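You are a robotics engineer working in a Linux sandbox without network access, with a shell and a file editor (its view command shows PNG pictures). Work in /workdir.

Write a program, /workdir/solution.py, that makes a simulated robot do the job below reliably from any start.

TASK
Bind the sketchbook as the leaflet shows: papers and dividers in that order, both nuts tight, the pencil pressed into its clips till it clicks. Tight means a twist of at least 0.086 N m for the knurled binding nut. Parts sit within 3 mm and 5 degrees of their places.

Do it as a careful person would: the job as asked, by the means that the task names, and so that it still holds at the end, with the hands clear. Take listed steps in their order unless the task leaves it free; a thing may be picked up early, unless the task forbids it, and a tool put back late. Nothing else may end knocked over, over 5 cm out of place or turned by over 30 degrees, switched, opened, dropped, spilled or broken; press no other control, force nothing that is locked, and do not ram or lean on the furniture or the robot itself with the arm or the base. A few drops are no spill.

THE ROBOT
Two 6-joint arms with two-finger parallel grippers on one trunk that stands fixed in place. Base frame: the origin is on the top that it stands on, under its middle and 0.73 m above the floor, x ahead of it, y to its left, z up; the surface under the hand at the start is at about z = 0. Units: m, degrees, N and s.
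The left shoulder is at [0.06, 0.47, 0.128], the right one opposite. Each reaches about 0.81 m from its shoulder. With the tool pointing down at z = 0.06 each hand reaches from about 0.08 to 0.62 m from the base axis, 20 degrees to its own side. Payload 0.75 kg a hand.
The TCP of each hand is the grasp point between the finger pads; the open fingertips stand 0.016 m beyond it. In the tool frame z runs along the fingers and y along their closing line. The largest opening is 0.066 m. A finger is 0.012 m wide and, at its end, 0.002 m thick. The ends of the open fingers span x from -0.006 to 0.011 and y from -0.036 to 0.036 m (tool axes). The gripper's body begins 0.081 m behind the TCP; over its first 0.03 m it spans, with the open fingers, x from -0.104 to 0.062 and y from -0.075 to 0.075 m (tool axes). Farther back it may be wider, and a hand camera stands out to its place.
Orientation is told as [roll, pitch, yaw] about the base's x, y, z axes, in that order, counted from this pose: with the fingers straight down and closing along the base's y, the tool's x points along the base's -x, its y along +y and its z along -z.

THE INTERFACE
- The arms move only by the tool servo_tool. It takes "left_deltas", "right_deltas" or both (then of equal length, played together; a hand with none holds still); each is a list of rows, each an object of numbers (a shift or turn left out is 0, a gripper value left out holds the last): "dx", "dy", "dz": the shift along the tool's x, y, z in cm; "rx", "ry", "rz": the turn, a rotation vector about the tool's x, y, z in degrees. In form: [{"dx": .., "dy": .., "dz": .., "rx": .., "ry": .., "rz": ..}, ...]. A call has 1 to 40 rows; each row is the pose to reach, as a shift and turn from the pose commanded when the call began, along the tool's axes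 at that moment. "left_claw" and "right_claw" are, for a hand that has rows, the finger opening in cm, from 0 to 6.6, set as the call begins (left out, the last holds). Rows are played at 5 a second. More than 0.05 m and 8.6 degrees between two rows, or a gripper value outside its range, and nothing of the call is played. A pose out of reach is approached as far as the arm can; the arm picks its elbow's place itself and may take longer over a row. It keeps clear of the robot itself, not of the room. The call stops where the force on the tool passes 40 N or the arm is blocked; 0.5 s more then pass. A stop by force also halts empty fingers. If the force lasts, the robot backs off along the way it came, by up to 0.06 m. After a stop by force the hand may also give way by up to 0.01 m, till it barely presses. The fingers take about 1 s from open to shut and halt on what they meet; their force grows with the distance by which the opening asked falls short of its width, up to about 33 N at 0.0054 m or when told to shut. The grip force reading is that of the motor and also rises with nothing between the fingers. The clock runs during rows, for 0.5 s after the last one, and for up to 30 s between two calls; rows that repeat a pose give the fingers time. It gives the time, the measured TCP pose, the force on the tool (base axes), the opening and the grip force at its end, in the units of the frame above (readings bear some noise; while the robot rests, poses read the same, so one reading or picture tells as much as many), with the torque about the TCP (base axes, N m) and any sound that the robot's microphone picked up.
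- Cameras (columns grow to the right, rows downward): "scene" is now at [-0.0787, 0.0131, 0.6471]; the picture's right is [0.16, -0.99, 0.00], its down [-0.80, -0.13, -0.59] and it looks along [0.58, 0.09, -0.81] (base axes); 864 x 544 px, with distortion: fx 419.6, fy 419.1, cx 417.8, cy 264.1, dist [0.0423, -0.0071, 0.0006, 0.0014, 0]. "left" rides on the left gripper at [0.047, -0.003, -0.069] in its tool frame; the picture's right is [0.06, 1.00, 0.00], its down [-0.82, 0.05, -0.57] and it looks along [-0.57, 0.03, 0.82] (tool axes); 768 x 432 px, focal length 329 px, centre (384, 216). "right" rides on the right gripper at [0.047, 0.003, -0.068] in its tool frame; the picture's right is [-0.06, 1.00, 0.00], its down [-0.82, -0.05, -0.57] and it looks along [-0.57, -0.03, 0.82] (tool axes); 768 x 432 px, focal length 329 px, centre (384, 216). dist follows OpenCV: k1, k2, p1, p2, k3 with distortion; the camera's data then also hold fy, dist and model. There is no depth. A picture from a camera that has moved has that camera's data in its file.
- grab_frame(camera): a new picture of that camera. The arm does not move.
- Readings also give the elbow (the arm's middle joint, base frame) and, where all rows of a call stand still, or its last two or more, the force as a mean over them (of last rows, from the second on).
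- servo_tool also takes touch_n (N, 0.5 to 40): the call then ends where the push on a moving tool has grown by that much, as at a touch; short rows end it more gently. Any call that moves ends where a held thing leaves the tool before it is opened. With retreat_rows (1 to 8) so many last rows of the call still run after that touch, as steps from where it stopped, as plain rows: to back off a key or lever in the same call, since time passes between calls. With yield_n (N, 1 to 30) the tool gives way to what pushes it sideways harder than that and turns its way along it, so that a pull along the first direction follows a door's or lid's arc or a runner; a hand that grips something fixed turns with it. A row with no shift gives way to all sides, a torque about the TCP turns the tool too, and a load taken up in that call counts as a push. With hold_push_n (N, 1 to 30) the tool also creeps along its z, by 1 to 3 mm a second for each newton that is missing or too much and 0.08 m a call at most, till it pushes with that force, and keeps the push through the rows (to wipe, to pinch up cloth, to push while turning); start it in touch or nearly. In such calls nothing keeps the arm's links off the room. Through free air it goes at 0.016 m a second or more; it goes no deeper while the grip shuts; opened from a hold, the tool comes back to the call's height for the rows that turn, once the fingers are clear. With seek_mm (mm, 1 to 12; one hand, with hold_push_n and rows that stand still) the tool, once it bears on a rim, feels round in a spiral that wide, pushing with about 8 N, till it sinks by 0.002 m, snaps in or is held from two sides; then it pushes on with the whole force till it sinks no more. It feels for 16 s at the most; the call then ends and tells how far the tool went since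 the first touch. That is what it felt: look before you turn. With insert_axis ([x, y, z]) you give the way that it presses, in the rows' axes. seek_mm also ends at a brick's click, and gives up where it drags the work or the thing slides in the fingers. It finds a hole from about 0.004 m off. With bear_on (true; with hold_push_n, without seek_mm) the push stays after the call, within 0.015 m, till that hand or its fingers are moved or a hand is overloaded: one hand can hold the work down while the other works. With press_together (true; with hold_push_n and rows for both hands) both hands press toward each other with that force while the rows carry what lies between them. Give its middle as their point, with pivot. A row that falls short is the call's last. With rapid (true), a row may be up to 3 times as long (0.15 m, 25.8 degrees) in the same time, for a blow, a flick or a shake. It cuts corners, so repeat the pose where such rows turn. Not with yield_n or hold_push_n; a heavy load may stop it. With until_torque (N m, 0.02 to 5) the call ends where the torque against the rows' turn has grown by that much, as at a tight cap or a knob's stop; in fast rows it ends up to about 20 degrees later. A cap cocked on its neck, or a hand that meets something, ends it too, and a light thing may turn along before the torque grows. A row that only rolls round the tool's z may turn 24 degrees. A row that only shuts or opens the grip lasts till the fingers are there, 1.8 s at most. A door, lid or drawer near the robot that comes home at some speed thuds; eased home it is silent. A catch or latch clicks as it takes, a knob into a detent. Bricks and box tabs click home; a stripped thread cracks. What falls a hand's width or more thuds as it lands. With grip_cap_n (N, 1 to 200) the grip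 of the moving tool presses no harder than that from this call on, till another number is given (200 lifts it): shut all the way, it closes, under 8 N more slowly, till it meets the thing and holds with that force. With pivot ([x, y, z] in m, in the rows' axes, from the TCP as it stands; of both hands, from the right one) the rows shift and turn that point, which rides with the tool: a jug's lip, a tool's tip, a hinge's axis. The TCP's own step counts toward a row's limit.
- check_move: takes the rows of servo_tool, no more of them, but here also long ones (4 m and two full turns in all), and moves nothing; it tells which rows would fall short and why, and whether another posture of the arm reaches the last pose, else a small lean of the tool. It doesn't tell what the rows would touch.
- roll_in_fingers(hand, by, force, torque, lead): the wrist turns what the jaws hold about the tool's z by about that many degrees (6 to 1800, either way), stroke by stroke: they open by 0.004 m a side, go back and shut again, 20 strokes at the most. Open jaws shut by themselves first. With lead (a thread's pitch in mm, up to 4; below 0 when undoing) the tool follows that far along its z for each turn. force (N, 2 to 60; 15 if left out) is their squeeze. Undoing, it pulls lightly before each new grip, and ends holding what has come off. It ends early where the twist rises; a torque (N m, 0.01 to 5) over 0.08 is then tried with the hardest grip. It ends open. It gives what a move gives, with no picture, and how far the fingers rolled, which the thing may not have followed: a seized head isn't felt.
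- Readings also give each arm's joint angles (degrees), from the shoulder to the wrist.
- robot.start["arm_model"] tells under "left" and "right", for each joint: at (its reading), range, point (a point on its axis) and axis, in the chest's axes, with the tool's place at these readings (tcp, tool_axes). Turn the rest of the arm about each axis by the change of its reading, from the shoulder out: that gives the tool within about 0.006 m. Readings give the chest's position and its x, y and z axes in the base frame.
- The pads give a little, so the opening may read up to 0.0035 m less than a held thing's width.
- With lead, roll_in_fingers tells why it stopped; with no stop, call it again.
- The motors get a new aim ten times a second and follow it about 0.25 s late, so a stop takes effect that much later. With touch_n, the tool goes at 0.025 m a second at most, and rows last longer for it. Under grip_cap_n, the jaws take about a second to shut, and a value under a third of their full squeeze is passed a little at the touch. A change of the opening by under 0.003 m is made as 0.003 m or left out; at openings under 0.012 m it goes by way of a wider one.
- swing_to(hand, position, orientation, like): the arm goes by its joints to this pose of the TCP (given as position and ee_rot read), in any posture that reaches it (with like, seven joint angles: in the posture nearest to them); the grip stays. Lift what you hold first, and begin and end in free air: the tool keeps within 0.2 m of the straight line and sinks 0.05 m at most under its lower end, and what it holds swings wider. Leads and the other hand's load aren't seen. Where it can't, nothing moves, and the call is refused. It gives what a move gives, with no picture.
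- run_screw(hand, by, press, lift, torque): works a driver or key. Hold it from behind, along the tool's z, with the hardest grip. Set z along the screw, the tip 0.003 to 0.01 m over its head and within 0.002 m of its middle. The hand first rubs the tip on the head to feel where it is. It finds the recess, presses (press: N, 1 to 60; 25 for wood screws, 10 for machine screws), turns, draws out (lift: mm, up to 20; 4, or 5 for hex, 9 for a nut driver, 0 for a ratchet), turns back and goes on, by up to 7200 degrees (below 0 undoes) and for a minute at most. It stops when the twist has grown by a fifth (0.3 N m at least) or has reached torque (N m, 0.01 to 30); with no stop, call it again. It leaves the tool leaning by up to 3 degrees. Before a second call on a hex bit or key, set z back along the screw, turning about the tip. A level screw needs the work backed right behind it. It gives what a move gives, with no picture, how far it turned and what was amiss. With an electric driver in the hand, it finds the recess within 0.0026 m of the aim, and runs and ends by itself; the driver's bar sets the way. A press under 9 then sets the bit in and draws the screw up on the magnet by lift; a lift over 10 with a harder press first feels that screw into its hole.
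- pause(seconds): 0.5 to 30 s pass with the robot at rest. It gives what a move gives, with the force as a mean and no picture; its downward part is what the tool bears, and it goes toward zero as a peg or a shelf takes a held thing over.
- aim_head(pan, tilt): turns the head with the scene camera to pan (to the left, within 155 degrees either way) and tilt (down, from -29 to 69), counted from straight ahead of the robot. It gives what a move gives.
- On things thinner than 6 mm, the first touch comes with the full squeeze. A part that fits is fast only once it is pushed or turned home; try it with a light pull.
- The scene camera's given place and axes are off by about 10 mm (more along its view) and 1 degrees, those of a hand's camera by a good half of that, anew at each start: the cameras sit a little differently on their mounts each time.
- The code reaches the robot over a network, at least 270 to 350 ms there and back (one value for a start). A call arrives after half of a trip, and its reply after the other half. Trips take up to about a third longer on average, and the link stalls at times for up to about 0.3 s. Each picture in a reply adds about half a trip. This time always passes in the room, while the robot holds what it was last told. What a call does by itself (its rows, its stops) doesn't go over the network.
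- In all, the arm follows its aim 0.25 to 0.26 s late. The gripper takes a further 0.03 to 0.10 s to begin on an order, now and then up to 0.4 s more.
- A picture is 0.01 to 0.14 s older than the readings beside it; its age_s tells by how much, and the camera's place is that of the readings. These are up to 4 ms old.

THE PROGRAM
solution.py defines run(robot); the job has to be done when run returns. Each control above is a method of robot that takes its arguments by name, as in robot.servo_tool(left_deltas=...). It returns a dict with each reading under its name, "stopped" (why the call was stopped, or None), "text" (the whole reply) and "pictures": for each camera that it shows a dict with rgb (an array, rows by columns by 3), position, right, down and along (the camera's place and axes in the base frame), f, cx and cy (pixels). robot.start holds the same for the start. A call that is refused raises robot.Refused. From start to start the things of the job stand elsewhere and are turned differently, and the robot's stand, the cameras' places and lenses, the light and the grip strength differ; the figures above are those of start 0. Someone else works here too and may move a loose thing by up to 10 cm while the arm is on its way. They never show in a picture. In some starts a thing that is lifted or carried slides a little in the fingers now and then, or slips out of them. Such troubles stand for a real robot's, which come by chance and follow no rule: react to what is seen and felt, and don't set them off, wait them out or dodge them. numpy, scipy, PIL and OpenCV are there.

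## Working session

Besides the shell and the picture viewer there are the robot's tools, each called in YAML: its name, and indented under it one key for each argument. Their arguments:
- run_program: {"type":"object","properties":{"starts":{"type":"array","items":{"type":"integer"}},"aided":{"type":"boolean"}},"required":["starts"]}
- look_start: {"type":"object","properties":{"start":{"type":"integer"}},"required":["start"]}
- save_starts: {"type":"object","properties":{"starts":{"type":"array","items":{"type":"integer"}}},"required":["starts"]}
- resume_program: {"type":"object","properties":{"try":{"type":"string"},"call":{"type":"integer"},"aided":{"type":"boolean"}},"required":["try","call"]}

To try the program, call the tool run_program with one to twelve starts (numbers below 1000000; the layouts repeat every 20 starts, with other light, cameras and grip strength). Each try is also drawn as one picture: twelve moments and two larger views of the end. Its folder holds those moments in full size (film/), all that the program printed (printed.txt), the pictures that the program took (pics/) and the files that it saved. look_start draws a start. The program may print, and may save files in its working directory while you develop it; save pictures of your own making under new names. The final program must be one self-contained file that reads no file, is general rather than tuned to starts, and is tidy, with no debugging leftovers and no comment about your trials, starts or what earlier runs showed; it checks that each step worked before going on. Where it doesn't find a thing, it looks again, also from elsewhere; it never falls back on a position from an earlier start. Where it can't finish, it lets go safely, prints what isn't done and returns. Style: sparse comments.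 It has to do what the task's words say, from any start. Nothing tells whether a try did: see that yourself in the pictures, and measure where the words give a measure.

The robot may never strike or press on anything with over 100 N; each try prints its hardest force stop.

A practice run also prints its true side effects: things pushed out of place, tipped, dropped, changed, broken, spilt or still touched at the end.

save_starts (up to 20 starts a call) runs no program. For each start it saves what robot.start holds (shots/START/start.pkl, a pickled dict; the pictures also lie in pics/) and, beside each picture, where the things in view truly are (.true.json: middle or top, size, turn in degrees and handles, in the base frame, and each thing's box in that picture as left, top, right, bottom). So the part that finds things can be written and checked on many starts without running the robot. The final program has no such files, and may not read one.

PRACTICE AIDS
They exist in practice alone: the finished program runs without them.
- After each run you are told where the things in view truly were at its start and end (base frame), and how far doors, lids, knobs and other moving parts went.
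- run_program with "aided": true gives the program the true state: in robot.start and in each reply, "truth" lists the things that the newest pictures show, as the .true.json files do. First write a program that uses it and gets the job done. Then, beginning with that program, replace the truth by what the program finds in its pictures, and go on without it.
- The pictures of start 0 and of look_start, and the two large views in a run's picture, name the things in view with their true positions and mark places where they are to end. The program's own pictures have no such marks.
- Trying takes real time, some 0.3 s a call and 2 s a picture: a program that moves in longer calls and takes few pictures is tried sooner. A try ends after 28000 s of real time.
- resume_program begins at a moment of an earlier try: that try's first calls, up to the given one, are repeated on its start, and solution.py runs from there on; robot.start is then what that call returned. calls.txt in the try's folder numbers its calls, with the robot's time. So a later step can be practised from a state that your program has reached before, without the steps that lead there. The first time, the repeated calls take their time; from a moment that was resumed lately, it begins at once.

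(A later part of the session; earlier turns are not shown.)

```bash
cd /workdir && cat src/g_nuts.py
```

```text
TURNING_PLACE = np.array([0.12, 0.2, 0])
TIPS = np.array([[10, 0, 17], [-4, 0, 16]]) * MM
NUT_OPENING = 33 * MM
# Where a hand looks for nuts: the side, y and a row of x.
LANES = [(0, 0.2, (0.14, 0.25, 0.36, 0.45)), (0, 0.03, (0.14, 0.25, 0.36)), (0, 0.37, (0.25, 0.36, 0.45)),
         (1, -0.2, (0.14, 0.25, 0.36, 0.45))]


class NutFitting:
    """Finds a nut, stands it upright if need be, and slides it over the plain end of a post."""

    def __init__(self, bench, post):
        self.bench, self.book, self.post = bench, bench.book, post
        self.arm, self.held = None, None

    def __call__(self, again):
        if again and self.held is not None and self.sits():
            return
        self.held = None
        nut, views = self.search()
        for _ in range(6):
            yaw, lean = self.choose_grip(nut, views)
            self.take(nut, yaw, lean)
            if lean == 0 and tilt_of(nut) < 10 * DEG:
                self.slide_on()
                return check(self.sits(), 'the nut does not sit on its post')
            nut, views = self.inspect(self.turn(lean, wrap(self.tilt_in(nut, yaw))))
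            check(nut is not None, 'the nut rolled away')
        raise Trouble('the nut does not stand upright')

    def search(self):
        bench, book = self.bench, self.book
        posts, refuted = apply(book.pose, POSTS), []

        def allowed(p):
            return 0.04 < p[0] < bench.leaflet + 0.03 and abs(p[1]) < 0.55
        for side, y, xs in LANES:
            arm, sightings = bench.arms[side], []
            self.arm = arm
            for x in xs:
                bench.travel(arm, hand_down([x, y, 0.18], 0))
                view = arm.look()
                for post in posts:
                    view.hide(post + box(24 * MM, 24 * MM, 36 * MM, 58 * MM))
                sightings += find_nuts(view, allowed)
                keep('scan', view)  #D
            log('sightings', *[fmt(s) + fmt(T[:3, 3] * 1e3) for s, T in sorted(sightings, key=lambda m: -m[0])[:8]])  #D
            fresh = 0
            for score, pose in sorted(sightings, key=lambda match: -match[0]):
                if score > 0.18 and fresh < 5 and all(norm((pose[:3, 3] - p)[:2]) > 15 * MM for p in refuted):
                    nut, views = self.inspect(pose[:3, 3])
                    if nut is not None:
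                        return nut, views
                    fresh, refuted = fresh + 1, refuted + [pose[:3, 3]]
        raise Trouble('no nut is in sight')

    def inspect(self, near):
        """Looks closely from several sides; gives the pose of the nut near this point, or None, and the pictures."""
        bench, arm, views, score, nut = self.bench, self.arm, [], 0, None
        floors = (0, BOARD) + (self.book.height - 4 * MM,) * bool(self.book.covers(near, 10 * MM))
        for yaw in np.array([-90, 0, -180, 90]) * arm.sign * DEG:
            goal = hand_down([*near[:2], CRUISE], yaw)
            if bench.fits(arm, goal, max(bench.leaflet - 10 * MM, near[0] + 10 * MM)):
                bench.travel(arm, goal)
                views.append(arm.look())
                score, nut = match_nut(views, near, 22 * MM if len(views) == 1 else 14 * MM, floors=floors)
                log('  inspect', score, nut[:3, 3] * 1e3, tilt_of(nut) / DEG, np.arctan2(nut[1, 2], nut[0, 2]) / DEG)  #D
                keep('inspect', views[-1], T=nut, shape='nut_edges')  #D
                near = nut[:3, 3]
                if score < 0.15 or (len(views) > 1 and not 0.22 < score < 0.45):
                    break
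        on_post = nut is not None and np.linalg.norm((apply(self.book.pose, POSTS) - near)[:, :2], axis=1).min() < 12 * MM
        return nut if score > 0.33 and not on_post else None, views

    @staticmethod
    def tilt_in(nut, yaw):
        """The nut's tilt, signed as the lean of a hand at this yaw."""
        axis = rot(-EZ * yaw) @ nut[:3, 2]
        return np.arctan2(axis[0] + 1e-6, axis[2])

    @staticmethod
    def grip_pose(nut, yaw, lean):
        tool = backed(hand_down(nut[:3, 3], yaw, lean), TIP - 6 * MM)
        short = lowest(nut, NUT_EDGES[:, :3]) + 0.5 * MM - lowest(tool, TIPS)
        return backed(tool, np.clip(short / np.cos(lean), 0, 2.5 * MM))

    def choose_grip(self, nut, views):
        """The yaw and lean at which the fingers have room and that leave the least to turn."""
        bench, arm, tilt = self.bench, self.arm, tilt_of(nut)
        across = 10 * DEG < tilt < 170 * DEG
        yaws = np.arctan2(nut[1, 2], nut[0, 2]) + np.array([0, np.pi]) if across else np.arange(-180, 180, 15) * DEG
        grips = [(yaw, lean * DEG) for yaw in yaws for lean in (0, -12, 12, -25, 25)]
        if tilt > 170 * DEG and norm((nut[:3, 3] - self.turning_place())[:2]) < 25 * MM:
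            grips.append((self.turning_yaw(1), 35 * DEG))
        fingers = np.array([[x + 2 * MM + x * up * 45, side * (NUT_OPENING / 2 + y + 0.3 * up * (y > 0)), TIP - up]
                            for x in (-7 * MM, 0, 7 * MM) for y in (-2 * MM, 5 * MM) for side in (1, -1)
                            for up in np.arange(0, 30, 4) * MM])

        def cost(grip):
            tool = self.grip_pose(nut, *grip)
            leaflet = max(bench.leaflet - 10 * MM, nut[0, 3] + 10 * MM)
            if not all(bench.fits(arm, backed(tool, d), leaflet) for d in (0, 0.03)):
                return np.inf
            left_over = abs(self.tilt_in(nut, grip[0]) - grip[1])
            if tilt > 170 * DEG:
                left_over = -DEG * 90 if grip[1] > 30 * DEG else abs(grip[1])
            return 10 * blocked(views, apply(tool, fingers)).mean() + 2 * left_over + 0.05 * abs(arm.solve(tool)[5])
        costs = [cost(grip) for grip in grips]
        log('  grip', np.array(grips[np.argmin(costs)]) / DEG, min(costs), blocked(views, apply(self.grip_pose(nut, *grips[np.argmin(costs)]), fingers)).mean())  #D
        check(min(costs) < np.inf, 'the nut is out of reach')
        return grips[np.argmin(costs)]

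    def take(self, nut, yaw, lean):
        arm = self.arm
        self.bench.travel(arm, backed(self.grip_pose(nut, yaw, lean), 0.028))
        view = arm.look()
        shifts = np.mgrid[-20:21, -20:21, 0:1].T[0] * 0.4 * MM
        scores = nut_scores(view, nut, shifts)
        guess = shifted(nut, shifts[np.unravel_index(np.argmax(scores), scores.shape)])
        found = fit(view, nut_edges, guess, spread(2, 0.5, 0.3, 5), (4, 2.5, 2))
        log('  take', scores.max(), found.share, gap(nut, found.pose) * U6)  #D
        keep('take', view, T=found.pose, shape='nut_edges')  #D
        check(scores.max() > 0.2, 'the nut is not where it was')
        nut = shifted(nut, (found.pose[:3, 3] - nut[:3, 3]) * [1, 1, 0])
        goal = self.grip_pose(nut, yaw, lean)
        arm.grip(NUT_OPENING)
        arm.move(backed(goal, 12 * MM), pace=0.01)
        arm.land(goal, tolerance=0.5 * MM, short=0.5 * MM, above=3 * MM if lean else 6 * MM)
        log('  at', arm.miss(goal) * U6)  #D
        self.held = inv(arm.tool) @ nut
        self.held[1, 3] = 0
        arm.seize(2 * NUT_RADIUS, 200, 'nut')
        arm.move(backed(arm.tool, 0.035), pace=0.012)

    def turning_place(self):
        return TURNING_PLACE * [1, self.arm.sign, 1]

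    def turning_yaw(self, lean):
        """The yaw at which a hand with this lean has its body over the bare strip of table in front of the robot."""
        return self.arm.sign * 65 * DEG + np.pi * (lean > 0)

    def turn(self, lean, tilt):
        """Sets the nut down with the hand leaning the other way, so that it ends nearer to upright; gives the place."""
        arm, place = self.arm, self.turning_place()
        after = np.clip(lean - tilt, -40 * DEG, 35 * DEG)
        if abs(wrap(tilt + after - lean)) > 110 * DEG:
            after = lean
        tool = hand_down([0, 0, 0], self.turning_yaw(after), after)
        low = min(lowest(tool @ self.held, NUT_EDGES[:, :3]), lowest(tool, TIPS))
        goal = shifted(tool, place - (tool @ self.held)[:3, 3] * [1, 1, 0] + EZ * (0.5 * MM - low))
        self.bench.travel(arm, shifted(goal, EZ * 0.02))
        arm.land(goal, tolerance=3 * MM)
        log('  turned', lean / DEG, after / DEG, tilt / DEG, arm.miss(goal) * U6)  #D
        keep('turn', arm.look(), T=arm.tool @ self.held, shape='nut_edges')  #D
        arm.release(NUT_OPENING - 4 * MM)
        keep('turn', arm.look())  #D
        arm.grip(OPEN)
        arm.move(backed(arm.tool, 0.04), pace=0.012)
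        self.held = None
        return place + EZ * NUT_FOOT

    def see_held(self):
        arm, view = self.arm, self.arm.look()
        guesses = [arm.tool @ nudged(self.held, np.r_[0, 0, 0, EY * lean * DEG]) for lean in (0, -20, 20)]
        found = fit_nut(view, guesses, spread(2, 0.7, 8, 0.01))
        log('  nut held', found.share, (inv(arm.tool) @ found.pose)[:3, 3] * 1e3, tilt_of(found.pose) / DEG)  #D
        keep('nut held', view, T=found.pose, shape='lambda e: NUT_FACE')  #D
        check(abs(arm.opening - 2 * NUT_RADIUS) < 3 * MM and found.share > 0.4, 'the nut is not in the fingers')
        view.hide(apply(found.pose, NUT_EDGES[:, :3]))
        self.held = inv(arm.tool) @ found.pose
        return view

    def over(self, z, aside=0.0):
        """The tool's pose that has the nut upright, with its foot this far over the top of the post."""
        book, arm = self.book, self.arm
        hand = hand_down([0, 0, 0], yaw_of(book.pose) + np.pi * (arm.sign < 0))
        axis = (hand @ self.held)[:3, 2]
        if axis[2] < np.cos(6 * DEG):
            hand = frame([0, 0, 0], rot(np.cross(axis, EZ))) @ hand
        foot = apply(book.pose, POSTS[self.post] + [aside * arm.sign, 0, POST_TOP + z])
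        return shifted(hand, foot - apply(hand @ self.held, -EZ * NUT_FOOT))

    def miss(self):
        return apply(inv(self.book.pose) @ self.arm.tool @ self.held, -EZ * NUT_FOOT) - POSTS[self.post] - EZ * POST_TOP

    def slide_on(self):
        """Sets the nut on the post and feels for the bore. Once it has sunk to the thread it can't be lifted off."""
        arm, book = self.arm, self.book
        self.bench.travel(arm, self.over(10 * MM, 10 * MM), 0.09)
        for _ in range(4):
            arm.move(self.over(8 * MM, 10 * MM), pace=0.01)
            self.bench.see_posts(self.see_held(), [self.post])
            foot = apply(self.held, -EZ * NUT_FOOT)
            arm.move(self.over(6 * MM), pace=0.01)
            arm.line_up(self.over(0), foot, 0.4 * MM, (2.5 * MM, 8 * MM), 6)
            source, arm.source = arm.source, None
            arm.sink(apply(self.over(-5.5 * MM), foot)[2], foot)
            log('  sunk', self.miss() * 1e3)  #D
            if self.miss()[2] > -4.5 * MM:
                arm.wiggle()
                log('  wiggled', self.miss() * 1e3)  #D
            if self.miss()[2] > -3 * MM:
                arm.seek()
                log('  sought', self.miss() * 1e3, arm.reply['stopped'])  #D
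            if self.miss()[2] < -3 * MM:
                break
            arm.move(raised(arm.tool, 0.085), pace=0.01)
            arm.source = source
            arm.resync()
            book.pose = level(book.pose, 0)
        else:
            raise Trouble('the nut does not go onto its post')
        arm.release(NUT_OPENING)
        arm.move(raised(arm.tool, 0.1), pace=0.015)
        arm.resync()
        arm.grip(OPEN)
        book.pose = level(book.pose, 0)

    def sits(self):
        """Looks whether the nut is on its post; if so the book notes it."""
        arm, book = self.arm, self.book
        at = apply(book.pose, POSTS[self.post] + EZ * (POST_TOP + 3 * MM))
        self.bench.travel(arm, hand_down(at + EZ * 0.037, yaw_of(book.pose) + np.pi * (arm.sign < 0)))
        found = see_nut_on(arm, at, 2)
        sits = found.share > 0.6 and norm(found.pose[:3, 3] - at) < 6 * MM
        if sits:
            book.nuts[self.post] = at[2]
        return sits


def see_nut_on(arm, near, doubt):
    """Fits the face of an upright nut near this point, whose height is known to within doubt millimetres."""
    view = arm.look()
    shifts = np.mgrid[-20:21, -20:21, 0:1].T[0] * 0.45 * MM
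    scores = nut_scores(view, frame(near), shifts)
    best = near + shifts[np.unravel_index(np.argmax(scores), scores.shape)]
    guesses = [frame(p + EZ * z * doubt * MM) for p in (best, near) for z in (0, -1, 1)]
    found = fit_nut(view, guesses, spread(3, doubt, 0.5, 0.01))
    log('  nut on', scores.max(), found.share, found.pose[:3, 3] * 1e3)  #D
    keep('nut on', view, T=found.pose, shape='lambda e: NUT_FACE')  #D
    return found


PITCH = 0.8 * MM
# The torque that the wrist has to reach: the 0.086 N m that count as tight, and its own friction.
TIGHT = 0.086 + 0.06
# A nut that is set on its post spins freely for more turns than these.
FREE_TURNS = 5.7


class Screwing:
    """Spins a nut down in long strokes, and tightens it while the other hand keeps the book from turning along."""

    def __init__(self, bench, post):
        self.bench, self.book, self.post = bench, bench.book, post
        self.arm, self.holder = bench.arms[post], bench.arms[1 - post]
        self.free, self.firm_strokes = FREE_TURNS * 2 * np.pi, 0

    def grip_pose(self, nut, clear, ahead):
        """The fingertips clear the strip by so much, and the nut lies so far ahead of the wrist's axis."""
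        return frame([*nut[:2], self.book.height + clear + TIP], self.arm.tool[:3, :3]) @ frame(-EX * ahead)

    def straddle(self, roll, clear, ahead=0.0):
        """Comes down round the nut with the last joint at this angle."""
        arm, book = self.arm, self.book
        near = apply(book.pose, POSTS[self.post] + EZ * book.nuts[self.post])
        q = arm.solve(hand_down([*near[:2], 0.095], yaw_of(book.pose) + np.pi * (arm.sign < 0)))
        check(q is not None, 'the nut is out of reach')
        above = arm.fk(np.r_[q[:5], roll] + arm.errors[:6])
        if norm(arm.miss(above)[:2]) > 0.08:
            arm.move(shifted(above, EY * arm.sign * 0.08))
        arm.move(above)
        arm.grip(NUT_OPENING)
        found = see_nut_on(arm, near, 0.7)
        check(found.share > 0.5, 'the nut is not on its post')
        arm.land(self.grip_pose(found.pose[:3, 3], clear, ahead), tolerance=MM)

    def centre(self, clear, ahead=0.0):
        """Looks at the nut between the open fingers and brings the hand back to it; gives its height."""
        arm = self.arm
        found = see_nut_on(arm, np.r_[arm.tool[:2, 3], self.book.nuts[self.post]], 1)
        check(found.share > 0.5, 'the nut is not between the fingers')
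        goal = self.grip_pose(found.pose[:3, 3], clear, ahead)
        log('    off', arm.miss(goal)[:3] * 1e3)  #D
        if norm(arm.miss(goal)[:3]) > 1.6 * MM:
            arm.move(goal, pace=0.005)
        return found.pose[2, 3]

    def stroke(self, end, pace, push):
        arm = self.arm
        twist = arm.roll(end, 0, pace, push)
        log('    spun', twist, arm.opening * 1e3, arm.tool[:3, 3] * 1e3, truth('knurl', 'back'))  #D
        check(abs(arm.opening - 2 * NUT_RADIUS) < 3 * MM, 'the fingers lost the nut')
        return twist

    def run_down(self, again):
        """Bears lightly on the nut, so that the hand follows the thread and the book stays on the table."""
        arm, clear = self.arm, 5.5 * MM
        end = arm.clockwise * (arm.limits[5, 1] - 4 * DEG)
        self.bench.square_book(arm)
        self.bench.park(self.holder)
        self.straddle(arm.q[5], clear)
        while self.free > DEG:
            sweep = min(self.free, 2 * abs(end))
            arm.roll(end - arm.clockwise * sweep, NUT_OPENING)
            self.centre(clear)
            self.free -= sweep
            self.book.nuts[self.post] -= PITCH * sweep / (2 * np.pi)
            self.stroke(end, 23 * DEG, 11)
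        arm.roll(0, NUT_OPENING)
        arm.move(raised(arm.tool, 0.1), pace=0.015)

    def hold_book(self):
        """Comes round the far end of the book, leaning away from the other hand."""
        holder = self.holder
        self.bench.square_book(holder)
        end = turned(self.book.pose, holder.sign > 0)
        goal = backed(end @ hand_down([70 * MM, 0, 22 * MM], 0, 30 * DEG), TIP)
        holder.move(raised(holder.tool, 0.1), shifted(goal, EZ * 0.07))
        holder.move(shifted(goal, EZ * 0.03), goal, pace=0.012)
        log('  holder', holder.miss(goal) * U6)  #D
        check(norm(holder.miss(goal)[:3]) < 8 * MM, 'the fingers did not pass round the book')

    def tighten(self, again):
        """Turns, with the gripper's long side away from the other hand, till two strokes have ended tight."""
        arm, holder, clear, ahead = self.arm, self.holder, 3 * MM, 2 * MM
        middle, seated = arm.limits[5, 1] - 62 * DEG, self.book.height + NUT_FOOT
        start, end = middle + arm.clockwise * np.array([-54, 54]) * DEG
        self.hold_book()
        self.straddle(middle, clear, ahead)
        for k in range(12):
            arm.roll(start, NUT_OPENING)
            if k == 0:
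                holder.grip(0, 20)
                check(abs(holder.opening - WIDTH) < 4 * MM, 'the fingers missed the book')
            down = self.centre(clear, ahead) < seated + 2 * MM
            self.firm_strokes += self.stroke(end, 10 * DEG, 0) > TIGHT and down
            if self.firm_strokes >= 2:
                break
        else:
            raise Trouble('the nut does not come tight')
        arm.grip(NUT_OPENING)
        holder.grip(OPEN)
        arm.move(raised(arm.tool, 0.1), pace=0.015)
        holder.move(backed(holder.tool, 0.06), pace=0.02)
```

```bash
cd /workdir && cat src/h_pencil.py src/z_main.py dev/dbg.py dev/show2.py dev/lib.py dev/res.py dev/x8.py dev/x6.py dev/ed.py
```

```text
class Clipping:
    """Lays the pencil on its clips, tip toward the tabs, and presses it in."""

    def __init__(self, bench):
        self.bench, self.book = bench, bench.book
        self.arm, self.held = bench.left, None

    def __call__(self, again):
        self.bench.visit_book(self.arm)
        lies = self.see_on_book() if self.held is not None else None
        for _ in range(4):
            if self.in_place(lies, 3 * MM if self.clicked() else 2 * MM):
                if self.clicked() or self.press():
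                    return check(self.in_place(self.see_on_book(), 3 * MM), 'the pencil is not in its place')
            self.pick(self.find() if lies is None else self.book.pose @ lies)
            self.lay()
            lies = self.see_on_book()
        raise Trouble('the pencil does not click into its clips')

    @staticmethod
    def in_place(lies, within):
        return lies is not None and np.abs(lies[:3, 3] - CLIPPED)[:2].max() < within and abs(yaw_of(lies)) < 3 * DEG

    def clicked(self):
        return self.held is not None and any(sound in self.arm.heard for sound in ('snap', 'click'))

    def look_across(self, thing):
        """A picture in which a long thing runs from side to side, so that both its ends show."""
        bench, arm = self.bench, self.arm
        ways = [hand_down([*thing[:2, 3], 0.11], yaw_of(thing) + k * 90 * DEG) @ frame(-EX * 0.012) for k in (1, -1)]
        ways = [T for T in ways if bench.fits(arm, T, bench.leaflet)]
        check(ways, 'the pencil is out of reach')
        bench.travel(arm, min(ways, key=lambda T: abs(arm.solve(T)[5])))
        return arm.look()

    def find(self):
        bench = self.bench
        bench.survey()
        score, pencil = find_pencil(bench.scene, np.array([0.3, 0, 0.025]), (0.24, 0.52), np.arange(-90, 90, 2) * DEG, 2 * MM)
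        log('pencil', score, pencil[:3, 3] * 1e3, yaw_of(pencil) / DEG)  #D
        check(score > 0.3, 'the pencil is not in sight')
        self.arm = bench.nearer(pencil[:3, 3])
        view, yaws = self.look_across(pencil), yaw_of(pencil) + np.arange(-8, 8.5) * DEG
        score, guess = max((find_pencil(view, np.r_[pencil[:2, 3], z * MM], (0.04, 0.04), yaws) for z in (4, 13, 22, 29, 42)),
                           key=lambda match: match[0])
        found = fit_pencil(view, guess, spread(8, 10, 0.5, 3))
        log('  pencil', score, found.share, guess[2, 3] * 1e3, found.pose[:3, 3] * 1e3, rotvec(found.pose[:3, :3]) / DEG)  #D
        keep('pencil', view, T=found.pose, shape='pencil_outline')  #D
        check(score > 0.3 and found.share > 0.4, 'the pencil is not where it was')
        return level(found.pose, max(found.pose[2, 3], PENCIL_RADIUS))

    def pick(self, pencil):
        arm = self.arm

        def grip_pose():
            below = min(4.5 * MM, pencil[2, 3] - 0.5 * MM)
            return hand_down(pencil[:3, 3] + EZ * (TIP - below), yaw_of(turned(pencil, arm.sign < 0)))
        self.bench.travel(arm, shifted(grip_pose(), EZ * 0.028))
        view = arm.look()
        found = fit_pencil(view, pencil, spread(3, 0.5, 0.5, 3))
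        log('  along', found.share, gap(pencil, found.pose) * U6)  #D
        keep('pencil', view, T=found.pose, shape='pencil_outline')  #D
        check(found.share > 0.5, 'the pencil is not where it was')
        pencil = level(found.pose, pencil[2, 3])
        arm.grip(20 * MM)
        arm.land(grip_pose(), short=0.5 * MM)
        log('  at', arm.miss(grip_pose()) * U6)  #D
        self.held = inv(arm.tool) @ pencil
        self.held[1, 3], arm.heard = 0, ''
        arm.seize(2 * PENCIL_RADIUS, 200, 'pencil')

    def over(self, z):
        return self.book.pose @ frame(CLIPPED + EZ * z) @ inv(self.held)

    def see_held(self):
        arm, view = self.arm, self.arm.look()
        found = fit_pencil(view, arm.tool @ self.held, spread(1, 1.5, 2, 2))
        log('  held', found.share, gap(self.held, inv(arm.tool) @ found.pose) * U6)  #D
        keep('pencil held', view, T=found.pose, shape='pencil_outline')  #D
        check(arm.opening > 4 * MM and found.share > 0.4, 'the pencil is not in the fingers')
        view.hide(apply(found.pose, PENCIL_BOX))
        return view

    def lay(self):
        arm, book = self.arm, self.book
        self.bench.travel(arm, self.over(55 * MM) @ frame(EX * 0.05), 0.09)
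        self.bench.see_book(arm, view=self.see_held())
        arm.move(self.over(16 * MM), pace=0.015)
        view = self.see_held()
        found = fit(view, book.shape, book.pose, spread(2, 1, 0.5, 1), (6, 3.5, 2.5))
        log('  close', found.share, gap(book.pose, found.pose) * U6)  #D
        keep('close', view, T=found.pose, n=8, nuts=dict(book.nuts))  #D
        book.pose = level(found.pose, 0)
        goal = self.over(2 * MM)
        arm.land(goal, self.held[:3, 3], 0.5 * MM, 1.5 * MM, 12 * MM)
        log('  laid', arm.miss(goal) * U6, truth('pencil', 'front'))  #D
        arm.release(18 * MM)
        arm.move(raised(arm.tool, 0.085), pace=0.012)
        arm.grip(OPEN)

    def see_on_book(self):
        """The pencil's pose in the book's frame if it lies about along its clips; else None."""
        view = self.look_across(self.book.pose)
        self.bench.see_book(self.arm, view=view)
        wish = self.book.pose @ frame(CLIPPED)
        score, guess = find_pencil(view, wish[:3, 3], (0.025, 0.025), yaw_of(wish) + np.arange(-10, 10.5) * DEG)
        found = fit_pencil(view, guess, spread(3, 0.5, 0.3, 2))
        pose = inv(self.book.pose) @ found.pose
        log('  on book', score, found.share, pose[:3, 3] * 1e3, rotvec(pose[:3, :3]) / DEG, truth('pencil', 'front'))  #D
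        keep('on book', view, T=found.pose, shape='pencil_outline')  #D
        return level(pose, pose[2, 3]) if score > 0.3 and found.share > 0.4 else None

    def press(self):
        """Presses ever harder with the ends of both fingers, which lie across the pencil; gives whether it clicked."""
        arm = self.arm
        tips, hand = np.array([3.5 * MM, 0, TIP]), frame([0, 0, 0], arm.tool[:3, :3])
        goal = shifted(hand, apply(self.book.pose, CLIPPED + EZ * PENCIL_RADIUS) - apply(hand, tips))
        arm.grip(16 * MM)
        arm.land(goal, tips, 1.5 * MM, 2 * MM)
        for push in (16, 24, 31):
            if not self.clicked():
                arm.press(push)
                log('  press', push, arm.miss(goal, tips) * U6, arm.reply[arm.side + '_force'], truth('pencil'))  #D
        arm.move(shifted(arm.tool, EZ * 0.03), pace=0.01)
        arm.grip(OPEN)
        return self.clicked()


def steps(bench):
    leaves = [Leaf('white block', 'white', 8 * MM, 20), Leaf('red divider', 'red', 2 * MM, 8, tab=True),
              Leaf('brown block', 'brown', 8 * MM, 20), Leaf('yellow divider', 'yellow', 2 * MM, 8, tab=True),
              Leaf('black block', 'black', 8 * MM, 20), Leaf('front cover', 'blue', 4 * MM, 20),
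              Leaf('spine strip', 'walnut', 4 * MM, 20, 16 * MM)]
    nuts = [(side, NutFitting(bench, post), Screwing(bench, post)) for post, side in enumerate(('left', 'right'))]
    return ([('laying out the back cover', lambda again: bench.set_up())]
            + [(f'stacking the {leaf.name}', Stacking(bench, leaf)) for leaf in leaves]
            + [(f'fitting the {side} nut', fitting) for side, fitting, _ in nuts]
            + [(f'running the {side} nut down', screwing.run_down) for side, _, screwing in nuts]
            + [(f'tightening the {side} nut', screwing.tighten) for side, _, screwing in nuts]
            + [('clipping the pencil in', Clipping(bench))])


def work(bench, todo):
    """Does the steps in order, each in up to five attempts; gives those that are left undone."""
    for k, (name, step) in enumerate(todo):
        for attempt in range(5):
            try:
                step(attempt > 0)
                mark(bench, name)  #D
                break
            except (Trouble, bench.robot.Refused) as trouble:
                print(f'{name}: {trouble}')
                bench.let_go()
        else:
            return todo[k:]
    return []


def run(robot):
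    bench = Bench(robot)
    bench.wake()
    undone = work(bench, steps(bench))
    for arm in bench.arms:
        with suppress(Trouble, robot.Refused):
            bench.park(arm)
    print('not done: ' + ', '.join(name for name, _ in undone) if undone else 'the sketchbook is bound')


import pickle,time
T0=time.time(); TIMES=[]; WALL=[70*60]
U6=np.r_[[1e3]*3,[1/DEG]*3]
np.set_printoptions(precision=2, suppress=True, linewidth=220)
SAVE=[]; LOG=[]; CLOCK=[None]
def keep(tag,view,**k):
    SAVE.append(dict(tag=tag,png=cv2.imencode('.jpg',view.rgb.astype(np.uint8),[cv2.IMWRITE_JPEG_QUALITY,95,cv2.IMWRITE_JPEG_SAMPLING_FACTOR,cv2.IMWRITE_JPEG_SAMPLING_FACTOR_444])[1],pose=view.pose,free=cv2.imencode('.png',view.free.astype(np.uint8))[1],f=view.focal,c=view.centre,dist=view.dist,**k))
def fmt(x):
    if isinstance(x,(float,np.floating)): return '%.2f'%x
    if isinstance(x,(list,tuple)) and len(x) and isinstance(x[0],(float,np.floating)): x=np.array(x)
    if isinstance(x,np.ndarray): return '['+' '.join('%.2f'%v if abs(v)<10 else '%.1f'%v for v in x.ravel())+']'
    return str(x)
def log(*a):
    t=max(a.reply['time_s'] for a in CLOCK[0].arms) if CLOCK[0] else 0
    LOG.append('%4.0f %4.1fm #%d '%(t,(time.time()-T0)/60,len(SAVE))+' '.join(fmt(x) for x in a))
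_run=run; _init=Bench.__init__; _print=print
def print(*a): log('PRINT',*a); _print(*a)
def init(self,robot): _init(self,robot); CLOCK[0]=self
Bench.__init__=init
TRACE=[]; _play=Arm.play
def play(self,aims,**k):
    a0,q0=self.aim.copy(),self.q.copy()
    try: return _play(self,aims,**k)
    finally: TRACE.append(dict(side=self.side,t=self.reply['time_s'],a0=a0,q0=q0,aims=np.array(aims),q=self.q.copy(),slack=self.slack(self.q),opt=list(k),tool=self.tool,F=self.reply[self.side+'_force']))
Arm.play=play
CALLS=[0]; TRUTH={}; MARKS={}; RESUME=None
class Proxy:
    def __init__(s,r): s._r=r
    def __getattr__(s,n):
        f=getattr(s._r,n)
        if n in('start','Refused') or not callable(f): return f
        def call(**k):
            if time.time()-T0>WALL[0]: raise KeyboardInterrupt('wall')
            CALLS[0]+=1; t=time.time(); r=f(**k); TIMES.append('%d %s %.1f %.1f'%(CALLS[0],n,r['time_s'] if 'time_s' in r else -1,time.time()-t))
            for t in r.get('truth',None) or []: TRUTH[t['name']+(str(np.round(t['centre'],2)) if 'nut' in t['name'] else '')]=t
            if r.get('truth'): LAST.clear(); LAST.update({t['name']+str(i):t for i,t in enumerate(r['truth'])})
            return r
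        return call
def dump(o):
    if isinstance(o,(Bench,Arm,Book,Leaf)):
        if id(o) in DUMPED: return {'@ref':id(o)}
        DUMPED.add(id(o)); return {'@':type(o).__name__,'@id':id(o),'d':{k:dump(v) for k,v in o.__dict__.items() if k!='robot'}}
    if isinstance(o,View): return {'@view':dict(png=cv2.imencode('.png',o.rgb.astype(np.uint8))[1].tobytes(),pose=o.pose,f=o.focal,c=o.centre,dist=o.dist)}
    if isinstance(o,list): return [dump(x) for x in o]
    if isinstance(o,dict): return {k:dump(v) for k,v in o.items() if k!='pictures'}
    return o
def load(o,robot,seen):
    if isinstance(o,dict) and '@view' in o:
        d=o['@view']; return View(dict(rgb=cv2.imdecode(np.frombuffer(d['png'],np.uint8),-1),f=d['f'][0],fy=d['f'][1],cx=d['c'][0]+.5,cy=d['c'][1]+.5,dist=d['dist']),d['pose'])
    if isinstance(o,dict) and '@ref' in o: return seen[o['@ref']]
    if isinstance(o,dict) and '@' in o:
        x=seen[o['@id']]=object.__new__(globals()[o['@']]); x.robot=robot
        for k,v in o['d'].items(): x.__dict__[k]=load(v,robot,seen)
        return x
    if isinstance(o,list): return [load(x,robot,seen) for x in o]
    if isinstance(o,dict): return {k:load(v,robot,seen) for k,v in o.items()}
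    return o
DUMPED=set()
def truth(*names): return [(k[:6],t['centre'],t['yaw']) for k,t in LAST.items() if any(n in k for n in names)]
LAST={}
def mark(job,name):
    DUMPED.clear(); MARKS[name]=dict(call=CALLS[0],state=dump(job),truth=dict(TRUTH)); log('MARK',name,'call',CALLS[0])
def run(robot):
    global T0; robot.start; T0=time.time()
    robot=Proxy(robot)
    try:
        if RESUME:
            import base64; m=pickle.loads(base64.b64decode(RESUME)); CALLS[0]=m['call']; TRUTH.update(m['truth'])
            job=CLOCK[0]=load(m['state'],robot,{})
            for a in job.arms: a.heard=''; a.take(robot.start)
            if 'bare' in job.book.__dict__: b=job.book.__dict__.pop('bare'); job.book.nuts={k:0.0528 for k in (0,1) if k not in b}
            resumed(job)
        else: _run(robot)
    except BaseException:
        import traceback; LOG.append(traceback.format_exc()); raise
    finally:
        open('times.txt','w').write('\n'.join(TIMES)+'\n'); LOG.append('wall %s %s'%(time.ctime(T0),time.ctime()))
        pickle.dump(MARKS,open('marks.pkl','wb')); pickle.dump(TRACE,open('trace.pkl','wb')); pickle.dump(SAVE,open('views.pkl','wb')); open('log.txt','w').write('\n'.join(LOG)+'\n')
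exec(open('/workdir/dev/lib.py').read())
# usage: show2.py RUNPREFIX ncols scale start:idx ...
ims=[]; C={}
r=R_(); r.start=pickle.load(open('/workdir/shots/0/start.pkl','rb')); j=Bench(r); j.leaves=[s.leaf for _,s in steps(j)[1:8]]; L={l.name:l for l in j.leaves}
for a in sys.argv[4:]:
    s,ks=a.split(':')
    if s not in C: C={s:views('/workdir/runs/%s_start%s'%(sys.argv[1],s))}
    for k in ks.split(','):
        zoom=k.endswith('z'); d=C[s][int(k.rstrip('z'))]; v=unkeep(d); items=[]
        if 'leaf' in d: items=[(L[d['leaf']].shape,d['T'])]
        elif 'n' in d:
            b=Book(); b.leaves+=j.leaves[:d['n']-1]; b.nuts=d.get('nuts',{}); items=[(b.shape,d['T'])]
        elif 'shape' in d: items=[(eval(d['shape']),T) for T in np.reshape(d['T'],(-1,4,4))]
        im=crop(v,items,d['T'][:3,3],3,(768,432)) if zoom else cv2.resize(draw(v,items),(768,432))
        cv2.putText(im,s+':'+k+' '+d['tag'],(4,20),0,0.8,(0,255,255),2); ims.append(im)
mont(ims,int(sys.argv[2]),sc=float(sys.argv[3]))
import pickle,glob,sys,time,os
open('/tmp/all.py','w').write(''.join(open(f).read() for f in sorted(glob.glob('/workdir/src/*.py')))); exec(compile(open('/tmp/all.py').read(),'/tmp/all.py','exec'))
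np.set_printoptions(precision=2,suppress=True,linewidth=200)
class R_: pass
U6=np.r_[[1e3]*3,[1/DEG]*3]
def draw(view,items,gamma=0.75,scale=1):
    im=(np.clip(view.rgb[:,:,::-1]/255.,0,1)**gamma*255).astype(np.uint8).copy()
    im[view.free<0.5]=(im[view.free<0.5]*0.75).astype(np.uint8)
    im=cv2.resize(im,None,fx=scale,fy=scale,interpolation=cv2.INTER_CUBIC)
    for shape,T in items:
        r=shape(apply(inv(T),view.eye)); uv=(view.pixel(apply(T,r[:,:3]))+0.5)*scale-0.5
        for u in uv: cv2.circle(im,tuple(np.round(u*4).astype(int)),4,(255,0,255),-1,cv2.LINE_AA,2)
    return im
def mont(ims,nc,out='/workdir/v/a.png',sc=1):
    ims=list(ims)
    while len(ims)%nc: ims.append(ims[0]*0)
    m=np.vstack([np.hstack(ims[i:i+nc]) for i in range(0,len(ims),nc)])
    cv2.imwrite(out,cv2.resize(m,None,fx=sc,fy=sc,interpolation=cv2.INTER_AREA))
def plot(series,w=480,h=320,title=''):
    im=np.full((h,w,3),255,np.uint8); X=np.concatenate([np.asarray(s[0],float) for s in series]); Y=np.concatenate([np.asarray(s[1],float) for s in series])
    x0,x1,y0,y1=X.min(),X.max()+1e-9,Y.min(),Y.max()+1e-9
    for k,(x,y) in enumerate(series):
        c=[(200,0,0),(0,0,200),(0,150,0),(0,0,0),(200,0,200)][k%5]
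        P=np.c_[40+(np.asarray(x)-x0)/(x1-x0)*(w-50),h-20-(np.asarray(y)-y0)/(y1-y0)*(h-40)].astype(np.int32)
        cv2.polylines(im,[P],False,c,1,cv2.LINE_AA)
        for p in P: cv2.circle(im,tuple(int(v) for v in p),2,c,-1)
    for t,p in (('%.2f'%y1,(0,24)),('%.2f'%y0,(0,h-22)),('%.2f'%x0,(40,h-4)),('%.2f'%x1,(w-50,h-4)),(title,(w//2,12))): cv2.putText(im,t,p,0,0.4,(0,0,0))
    return im
def log(*a): print(*a)
def keep(*a,**k): pass
def views(run=None): return pickle.load(open((run or last())+'/views.pkl','rb'))
def unkeep(d):
    if 'png' in d: d=dict(d,rgb=cv2.imdecode(d['png'],-1),free=cv2.imdecode(d['free'],-1))
    v=View(dict(rgb=d['rgb'],f=d['f'][0],fy=d['f'][1],cx=d['c'][0]+.5,cy=d['c'][1]+.5,dist=d.get('dist',np.zeros(5))),d['pose']); v.free=d['free'].astype('f4'); return v
def crop(v,items,at,scale=6,size=(384,384),gamma=0.75):
    u=np.round(v.pixel(at)).astype(int); w,h=size[0]//scale,size[1]//scale; x0,y0=u[0]-w//2,u[1]-h//2
    im=(np.clip(v.rgb[:,:,::-1]/255.,0,1)**gamma*255).astype(np.uint8); im=cv2.copyMakeBorder(im,400,400,400,400,0)
    x0=np.clip(x0,-399,v.rgb.shape[1]+399-w); y0=np.clip(y0,-399,v.rgb.shape[0]+399-h)
    im=cv2.resize(im[y0+400:y0+400+h,x0+400:x0+400+w],size,interpolation=cv2.INTER_CUBIC)
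    for k,(shape,T) in enumerate(items):
        r=shape(apply(inv(T),v.eye)); uv=(v.pixel(apply(T,r[:,:3]))-[x0,y0]+0.5)*np.array(size)/[w,h]-0.5
        for p in uv: cv2.circle(im,tuple(np.round(p*4).astype(int)),5,[(255,0,255),(0,0,255),(255,255,0)][k%3],-1,cv2.LINE_AA,2)
    return im
def last(): return sorted(glob.glob('/workdir/runs/*'))[-1]
def mark(*a): pass
import pickle,sys,glob,base64,os
run=glob.glob('/workdir/runs/'+sys.argv[1]+'*')[0]; m=pickle.load(open(run+'/marks.pkl','rb'))[sys.argv[2]]
os.system('sh /workdir/dev/build.sh '+sys.argv[3])
open('/workdir/solution.py','a').write('\nRESUME=%r\n'%base64.b64encode(pickle.dumps(m)))
print(os.path.basename(run),'call',m['call'])
def resumed(bench):
    WALL[0]=32*60
    s=steps(bench); work(bench,[s[11],s[10],s[12]])
def steps(bench,_s=steps):
    s=_s(bench); return s[:1]+s[8:10]
def work(bench,todo):
    for k,(name,step) in enumerate(todo):
        for attempt in range(3):
            try: step(attempt>0); mark(bench,name); break
            except (Trouble,bench.robot.Refused) as t: print(f'{name}: {t}'); bench.let_go()
        else: return todo[k:]
    return []
def sub(p,a,b,n=1):
    s=open(p).read(); assert s.count(a)>=1,(p,a); open(p,'w').write(s.replace(a,b) if n==0 else s.replace(a,b,n))
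def cut(p,a,b,new):
    s=open(p).read(); i=s.index(a); j=s.index(b,i) if b else len(s); open(p,'w').write(s[:i]+new+s[j:])
```

```bash
cd /workdir && for s in 12 16; do echo == $s; sed -n '/MARK tightening the right/,$p' runs/040_start$s/log.txt | cut -c1-230; done; ls runs/040_start12
```

```text
== 12
1005 33.4m #101 MARK tightening the right nut call 458
1026 33.7m #102 book 0.71 0.83 [1.13 -0.46 -0.33 -0.06 -0.09 0.65] [0.10 -0.01 -0.32 -0.01 -0.64 -3.01]
1037 33.8m #102 leaflet 530.00
1037 33.8m #103 pencil 0.88 [427.5 156.5 25.0] 4.00
1045 33.9m #103   pencil 0.73 0.47 4.00 [407.5 149.5 -7.09] [-0.00 -0.01 2.76]
1052 33.9m #104   along 0.63 [-0.36 -0.51 -0.09 0.00 0.01 0.01]
1073 34.3m #105   at [0.36 -0.32 -18.7 -0.03 0.65 -0.01]
1075 34.3m #105   seized pencil 5.10 33.20
1081 34.5m #105   held 0.27 [-0.19 0.89 -0.29 0.10 -0.79 0.71]
1081 34.5m #106 PRINT clipping the pencil in: the pencil is not in the fingers
1109 34.8m #107 book 0.72 0.85 [0.39 0.03 -0.37 -0.01 -0.31 0.03] [0.10 -0.01 -0.32 -0.01 -0.64 -3.01]
1116 34.9m #108 book 0.76 0.70 [-1.09 0.42 0.90 0.14 0.33 0.07] [0.10 -0.01 -0.32 -0.01 -0.64 -3.01]
1116 34.9m #108   on book 0.33 0.36 [30.7 13.8 42.1] [-0.00 -0.01 -9.40] []
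1124 35.0m #109 leaflet 530.00
1124 35.0m #110 pencil 0.86 [427.5 154.5 25.0] 4.00
1132 35.1m #110   pencil 0.71 0.53 4.00 [404.4 146.5 -8.10] [-0.00 -0.00 3.04]
1139 35.1m #111   along 0.36 [-0.18 0.58 -0.03 -0.00 -0.01 1.67]
1139 35.1m #112 PRINT clipping the pencil in: the pencil is not where it was
1159 35.3m #113 book 0.72 0.85 [1.00 -0.24 -0.27 0.01 -0.14 -0.15] [0.10 -0.01 -0.32 -0.01 -0.64 -3.01]
1165 35.4m #114 book 0.76 0.69 [-1.18 0.32 0.94 0.07 0.42 0.09] [0.10 -0.01 -0.32 -0.01 -0.64 -3.01]
1165 35.4m #114   on book 0.32 0.41 [30.9 13.0 42.1] [-0.00 -0.01 -10.1] []
1172 35.5m #115   along 0.40 [2.42 0.80 -0.04 0.01 -0.00 6.00]
1172 35.5m #116 PRINT clipping the pencil in: the pencil is not where it was
1188 35.7m #117 book 0.73 0.83 [1.34 -0.42 -0.03 -0.01 -0.33 0.01] [0.10 -0.01 -0.32 -0.01 -0.64 -3.01]
1194 35.7m #118 book 0.76 0.70 [-1.21 0.38 0.75 0.03 0.43 -0.04] [0.10 -0.01 -0.32 -0.01 -0.64 -3.01]
1194 35.7m #118   on book 0.33 0.35 [30.8 13.6 42.1] [-0.00 -0.01 -9.27] []
1203 35.8m #119 leaflet 530.00
1203 35.8m #120 pencil 0.86 [427.5 154.5 25.0] 4.00
1211 35.9m #120   pencil 0.71 0.47 4.00 [393.8 148.4 2.96] [0.00 -0.00 -177.0]
1218 36.0m #121   along 0.60 [-0.00 2.78 0.02 -0.00 0.03 -0.09]
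1229 36.2m #122 STOP stopped in row 2 (left hand): the force on the tool passed its limit at 40 N (the readings are from after the stop); the commanded pose is now the measured one
1229 36.2m #122 PRINT clipping the pencil in: the left arm was stopped: stopped in row 2 (left hand): the force on the tool passed its limit at 40 N (the readings are from after the stop); the commanded pose is now the measured on
1249 36.4m #123 book 0.72 0.87 [1.01 -0.18 -0.49 -0.05 -0.21 -0.01] [0.10 -0.01 -0.32 -0.01 -0.64 -3.01]
1256 36.4m #124 book 0.77 0.67 [-0.91 0.01 0.93 0.08 0.39 0.08] [0.10 -0.01 -0.32 -0.01 -0.64 -3.01]
1256 36.4m #124   on book 0.32 0.37 [31.3 13.8 41.9] [-0.00 -0.00 -9.28] []
1264 36.5m #125 leaflet 530.00
1264 36.5m #126 pencil 0.85 [427.5 154.5 25.0] 4.00
1272 36.6m #126   pencil 0.73 0.51 4.00 [391.6 147.3 -2.64] [0.01 -0.01 -177.1]
1278 36.7m #127   along 0.41 [-0.57 1.71 0.02 -0.00 0.00 -4.78]
1278 36.7m #128 PRINT clipping the pencil in: the pencil is not where it was
1302 36.9m #128 PRINT not done: clipping the pencil in
wall Tue Dec 29 10:30:10 2026 Tue Dec 29 11:07:01 2026
== 16
1130 43.4m #117 MARK tightening the right nut call 522
1153 43.6m #118 book 0.71 0.83 [4.15 -0.05 -0.63 0.01 -1.02 -0.78] [0.74 0.30 -0.45 -2.50 2.00 0.04]
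1164 43.7m #118 leaflet 528.00
1164 43.7m #119 pencil 0.87 [417.0 206.8 25.0] 22.00
1170 43.8m #119   pencil 0.53 0.50 4.00 [391.2 187.0 -14.3] [0.00 -0.04 21.3]
1178 43.8m #120   along 0.38 [-0.49 1.32 -0.08 0.01 -0.01 1.01]
1178 43.8m #121 PRINT clipping the pencil in: the pencil is not where it was
1198 44.0m #122 book 0.72 0.82 [0.07 0.22 -0.53 0.03 -0.87 -0.02] [0.74 0.30 -0.45 -2.50 2.00 0.04]
1206 44.1m #122 leaflet 528.00
1206 44.1m #123 pencil 0.87 [417.0 206.8 25.0] 22.00
1213 44.2m #123   pencil 0.59 0.53 4.00 [392.2 187.5 -12.8] [-0.00 -0.02 21.3]
1220 44.3m #124   along 0.44 [-0.25 0.76 0.00 0.00 0.01 1.28]
1220 44.3m #125 PRINT clipping the pencil in: the pencil is not where it was
1241 44.5m #126 book 0.72 0.83 [0.01 0.06 -0.63 0.02 -0.96 -0.01] [0.74 0.30 -0.45 -2.50 2.00 0.04]
1249 44.6m #126 leaflet 528.00
1249 44.6m #127 pencil 0.87 [417.0 206.8 25.0] 22.00
1256 44.6m #127   pencil 0.69 0.53 4.00 [396.3 191.2 -2.93] [0.00 -0.03 21.2]
1263 44.7m #128   along 0.36 [-0.08 -2.58 -0.04 -0.00 0.01 1.02]
1263 44.7m #129 PRINT clipping the pencil in: the pencil is not where it was
1284 44.9m #130 book 0.72 0.82 [-0.18 -0.48 -0.55 -0.02 -0.95 -0.03] [0.74 0.30 -0.45 -2.50 2.00 0.04]
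1291 45.0m #130 leaflet 528.00
1291 45.0m #131 pencil 0.87 [417.0 206.8 25.0] 22.00
1298 45.0m #131   pencil 0.61 0.56 4.00 [395.5 190.9 -2.91] [-0.00 -0.00 21.3]
1305 45.1m #132   along 0.36 [0.78 -1.30 -0.05 0.00 0.00 0.44]
1305 45.1m #133 PRINT clipping the pencil in: the pencil is not where it was
1326 45.3m #134 book 0.72 0.83 [0.20 0.41 -0.67 0.06 -0.94 0.02] [0.74 0.30 -0.45 -2.50 2.00 0.04]
1334 45.4m #134 leaflet 528.00
1334 45.4m #135 pencil 0.87 [417.0 206.8 25.0] 22.00
1341 45.5m #135   pencil 0.62 0.54 4.00 [394.6 189.9 -6.71] [-0.00 -0.01 21.4]
1348 45.5m #136   along 0.40 [-0.23 -0.85 -0.05 -0.01 0.02 2.64]
1348 45.5m #137 PRINT clipping the pencil in: the pencil is not where it was
1367 45.7m #137 PRINT not done: clipping the pencil in
wall Tue Dec 29 10:29:45 2026 Tue Dec 29 11:15:26 2026
calls.txt
film
film.png
log.txt
marks.pkl
pics
printed.txt
solution.py
times.txt
trace.pkl
views.pkl
```

```bash
cd /workdir && sed -n '/MARK running the right/,$p' runs/040_start34/log.txt | cut -c1-260; cat runs/040_start34/printed.txt | tail -30
```

```text
 998 25.5m #101 MARK running the right nut down call 472
1002 25.6m #102 book 0.71 0.78 [-2.56 -0.04 -1.00 0.43 0.49 -2.74] [0.36 0.00 -0.07 0.93 2.02 -0.01]
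1017 25.7m #102   holder [0.31 -1.20 -1.84 0.26 -0.58 0.04]
1026 25.9m #102   nut on 0.59 0.88 [226.6 119.1 48.9]
1036 26.4m #103   nut on 0.66 0.92 [226.6 120.5 48.4]
1036 26.4m #104     off [-0.80 1.91 -0.27]
1042 27.6m #104     spun 0.09 19.50 [225.4 122.6 59.4] []
1045 28.6m #104   nut on 0.67 0.90 [224.3 124.0 48.4]
1045 28.6m #105     off [-2.04 2.93 0.11]
1051 30.4m #105     spun 0.20 19.20 [224.9 126.2 60.4] []
1054 31.2m #105   nut on 0.67 0.98 [220.9 127.5 48.1]
1054 31.2m #106     off [-4.49 3.41 -1.00]
1061 32.9m #106 STOP stopped in row 13 (left hand): the held thing left the tool; the commanded pose is now the measured one
1061 32.9m #106 PRINT tightening the left nut: the left arm was stopped: stopped in row 13 (left hand): the held thing left the tool; the commanded pose is now the measured one
1092 34.0m #107 book 0.74 0.75 [-14.9 7.76 0.17 -0.15 -0.06 5.39] [0.36 0.00 -0.07 0.93 2.02 -0.01]
1106 34.4m #107   holder [6.96 -1.27 1.34 0.33 0.69 -2.02]
1118 37.9m #107   nut on 0.64 0.87 [205.4 130.3 48.3]
1132 40.6m #108   nut on 0.55 0.96 [199.9 132.2 48.1]
1132 40.6m #109     off [-6.33 2.87 -0.61]
1138 42.3m #109     spun 0.25 19.50 [199.1 134.1 59.5] []
1146 43.2m #109 MARK tightening the left nut call 532
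1164 43.4m #110 book 0.70 0.80 [-14.9 2.37 -1.11 -0.46 0.12 -4.21] [0.00 -0.13 -0.34 1.53 0.73 -3.93]
1178 43.5m #110   holder [0.17 0.35 0.47 0.26 -0.04 0.31]
1190 43.6m #110   nut on 0.58 0.96 [176.0 25.4 48.7]
1209 44.2m #111   nut on 0.11 0.53 [157.1 29.3 48.0]
1209 44.2m #112     off [1.93 0.86 0.00]
1215 45.4m #112     spun 0.18 0.00 [146.6 31.5 60.1] []
1215 45.4m #112 PRINT tightening the right nut: the fingers lost the nut
1249 45.8m #113 book 0.70 0.84 [-2.77 -0.16 -1.39 -0.41 0.19 -1.33] [0.00 -0.13 -0.34 1.53 0.73 -3.93]
1263 45.9m #113   holder [0.41 -0.34 -0.16 0.17 -0.11 -0.07]
1275 46.0m #113   nut on 0.59 0.91 [172.6 24.9 48.1]
1297 46.8m #114   nut on 0.12 0.50 [148.3 31.0 49.1]
1297 46.8m #115 PRINT tightening the right nut: the nut is not between the fingers
1327 48.5m #116 book 0.72 0.84 [-13.3 7.53 -1.19 -0.47 0.26 -5.68] [0.00 -0.13 -0.34 1.53 0.73 -3.93]
1341 48.6m #116   holder [-1.30 0.75 0.36 -0.07 0.13 -0.09]
1353 48.7m #116   nut on 0.65 0.98 [153.5 31.5 47.4]
1372 49.4m #117   nut on 0.10 0.47 [133.7 35.6 49.2]
1372 49.4m #118 PRINT tightening the right nut: the nut is not between the fingers
1402 49.9m #119 book 0.69 0.85 [-2.64 3.09 -1.31 -0.44 0.16 -1.54] [0.00 -0.13 -0.34 1.53 0.73 -3.93]
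1405 49.9m #120 book 0.70 0.63 [-0.07 -0.15 -0.42 -0.46 0.23 0.18] [0.00 -0.13 -0.34 1.53 0.73 -3.93]
1415 50.1m #120   seized back cover 55.50 17.60
1429 50.9m #121 book 0.69 0.80 [-1.07 0.66 -0.96 -0.50 -0.34 0.13] [0.00 -0.13 -0.34 1.53 0.73 -3.93]
1443 51.0m #121   holder [-0.58 0.80 -0.35 0.18 0.08 -0.21]
1454 51.1m #121   nut on 0.64 0.93 [211.5 0.94 48.7]
1474 51.6m #122   nut on 0.08 0.43 [195.6 6.34 48.5]
1474 51.6m #123 PRINT tightening the right nut: the nut is not between the fingers
1504 52.2m #124 book 0.72 0.80 [-1.73 -0.67 -1.27 -0.43 -0.17 -0.30] [0.00 -0.13 -0.34 1.53 0.73 -3.93]
1519 52.3m #124   holder [0.12 2.00 -1.35 0.28 0.08 -0.21]
1530 52.4m #124   nut on 0.63 0.97 [210.0 0.41 47.9]
1552 53.0m #125   nut on 0.13 0.57 [178.8 6.38 48.1]
1552 53.0m #126     off [-4.30 -2.63 -0.91]
1558 54.5m #126     spun 0.22 0.00 [165.6 11.7 63.0] []
1558 54.5m #126 PRINT tightening the right nut: the fingers lost the nut
1585 54.9m #126 PRINT not done: tightening the right nut, clipping the pencil in
wall Tue Dec 29 10:29:56 2026 Tue Dec 29 11:24:49 2026
stacking the brown block: the left arm was stopped: stopped in row 7 (left hand): the held thing left the tool; the commanded pose is now the measured one
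tightening the left nut: the left arm was stopped: stopped in row 13 (left hand): the held thing left the tool; the commanded pose is now the measured one
tightening the right nut: the fingers lost the nut
tightening the right nut: the nut is not between the fingers
tightening the right nut: the nut is not between the fingers
tightening the right nut: the nut is not between the fingers
tightening the right nut: the fingers lost the nut
not done: tightening the right nut, clipping the pencil in
```

```bash
cd /workdir && python dev/show2.py 040 3 0.8 12:102,103,104,105,107 16:118,119,120,121 && cp v/a.png v/b.png && python dev/show2.py 040 3 0.8 34:101,102,103,105,107,108,110,111,114
```

```text
(no output)
```

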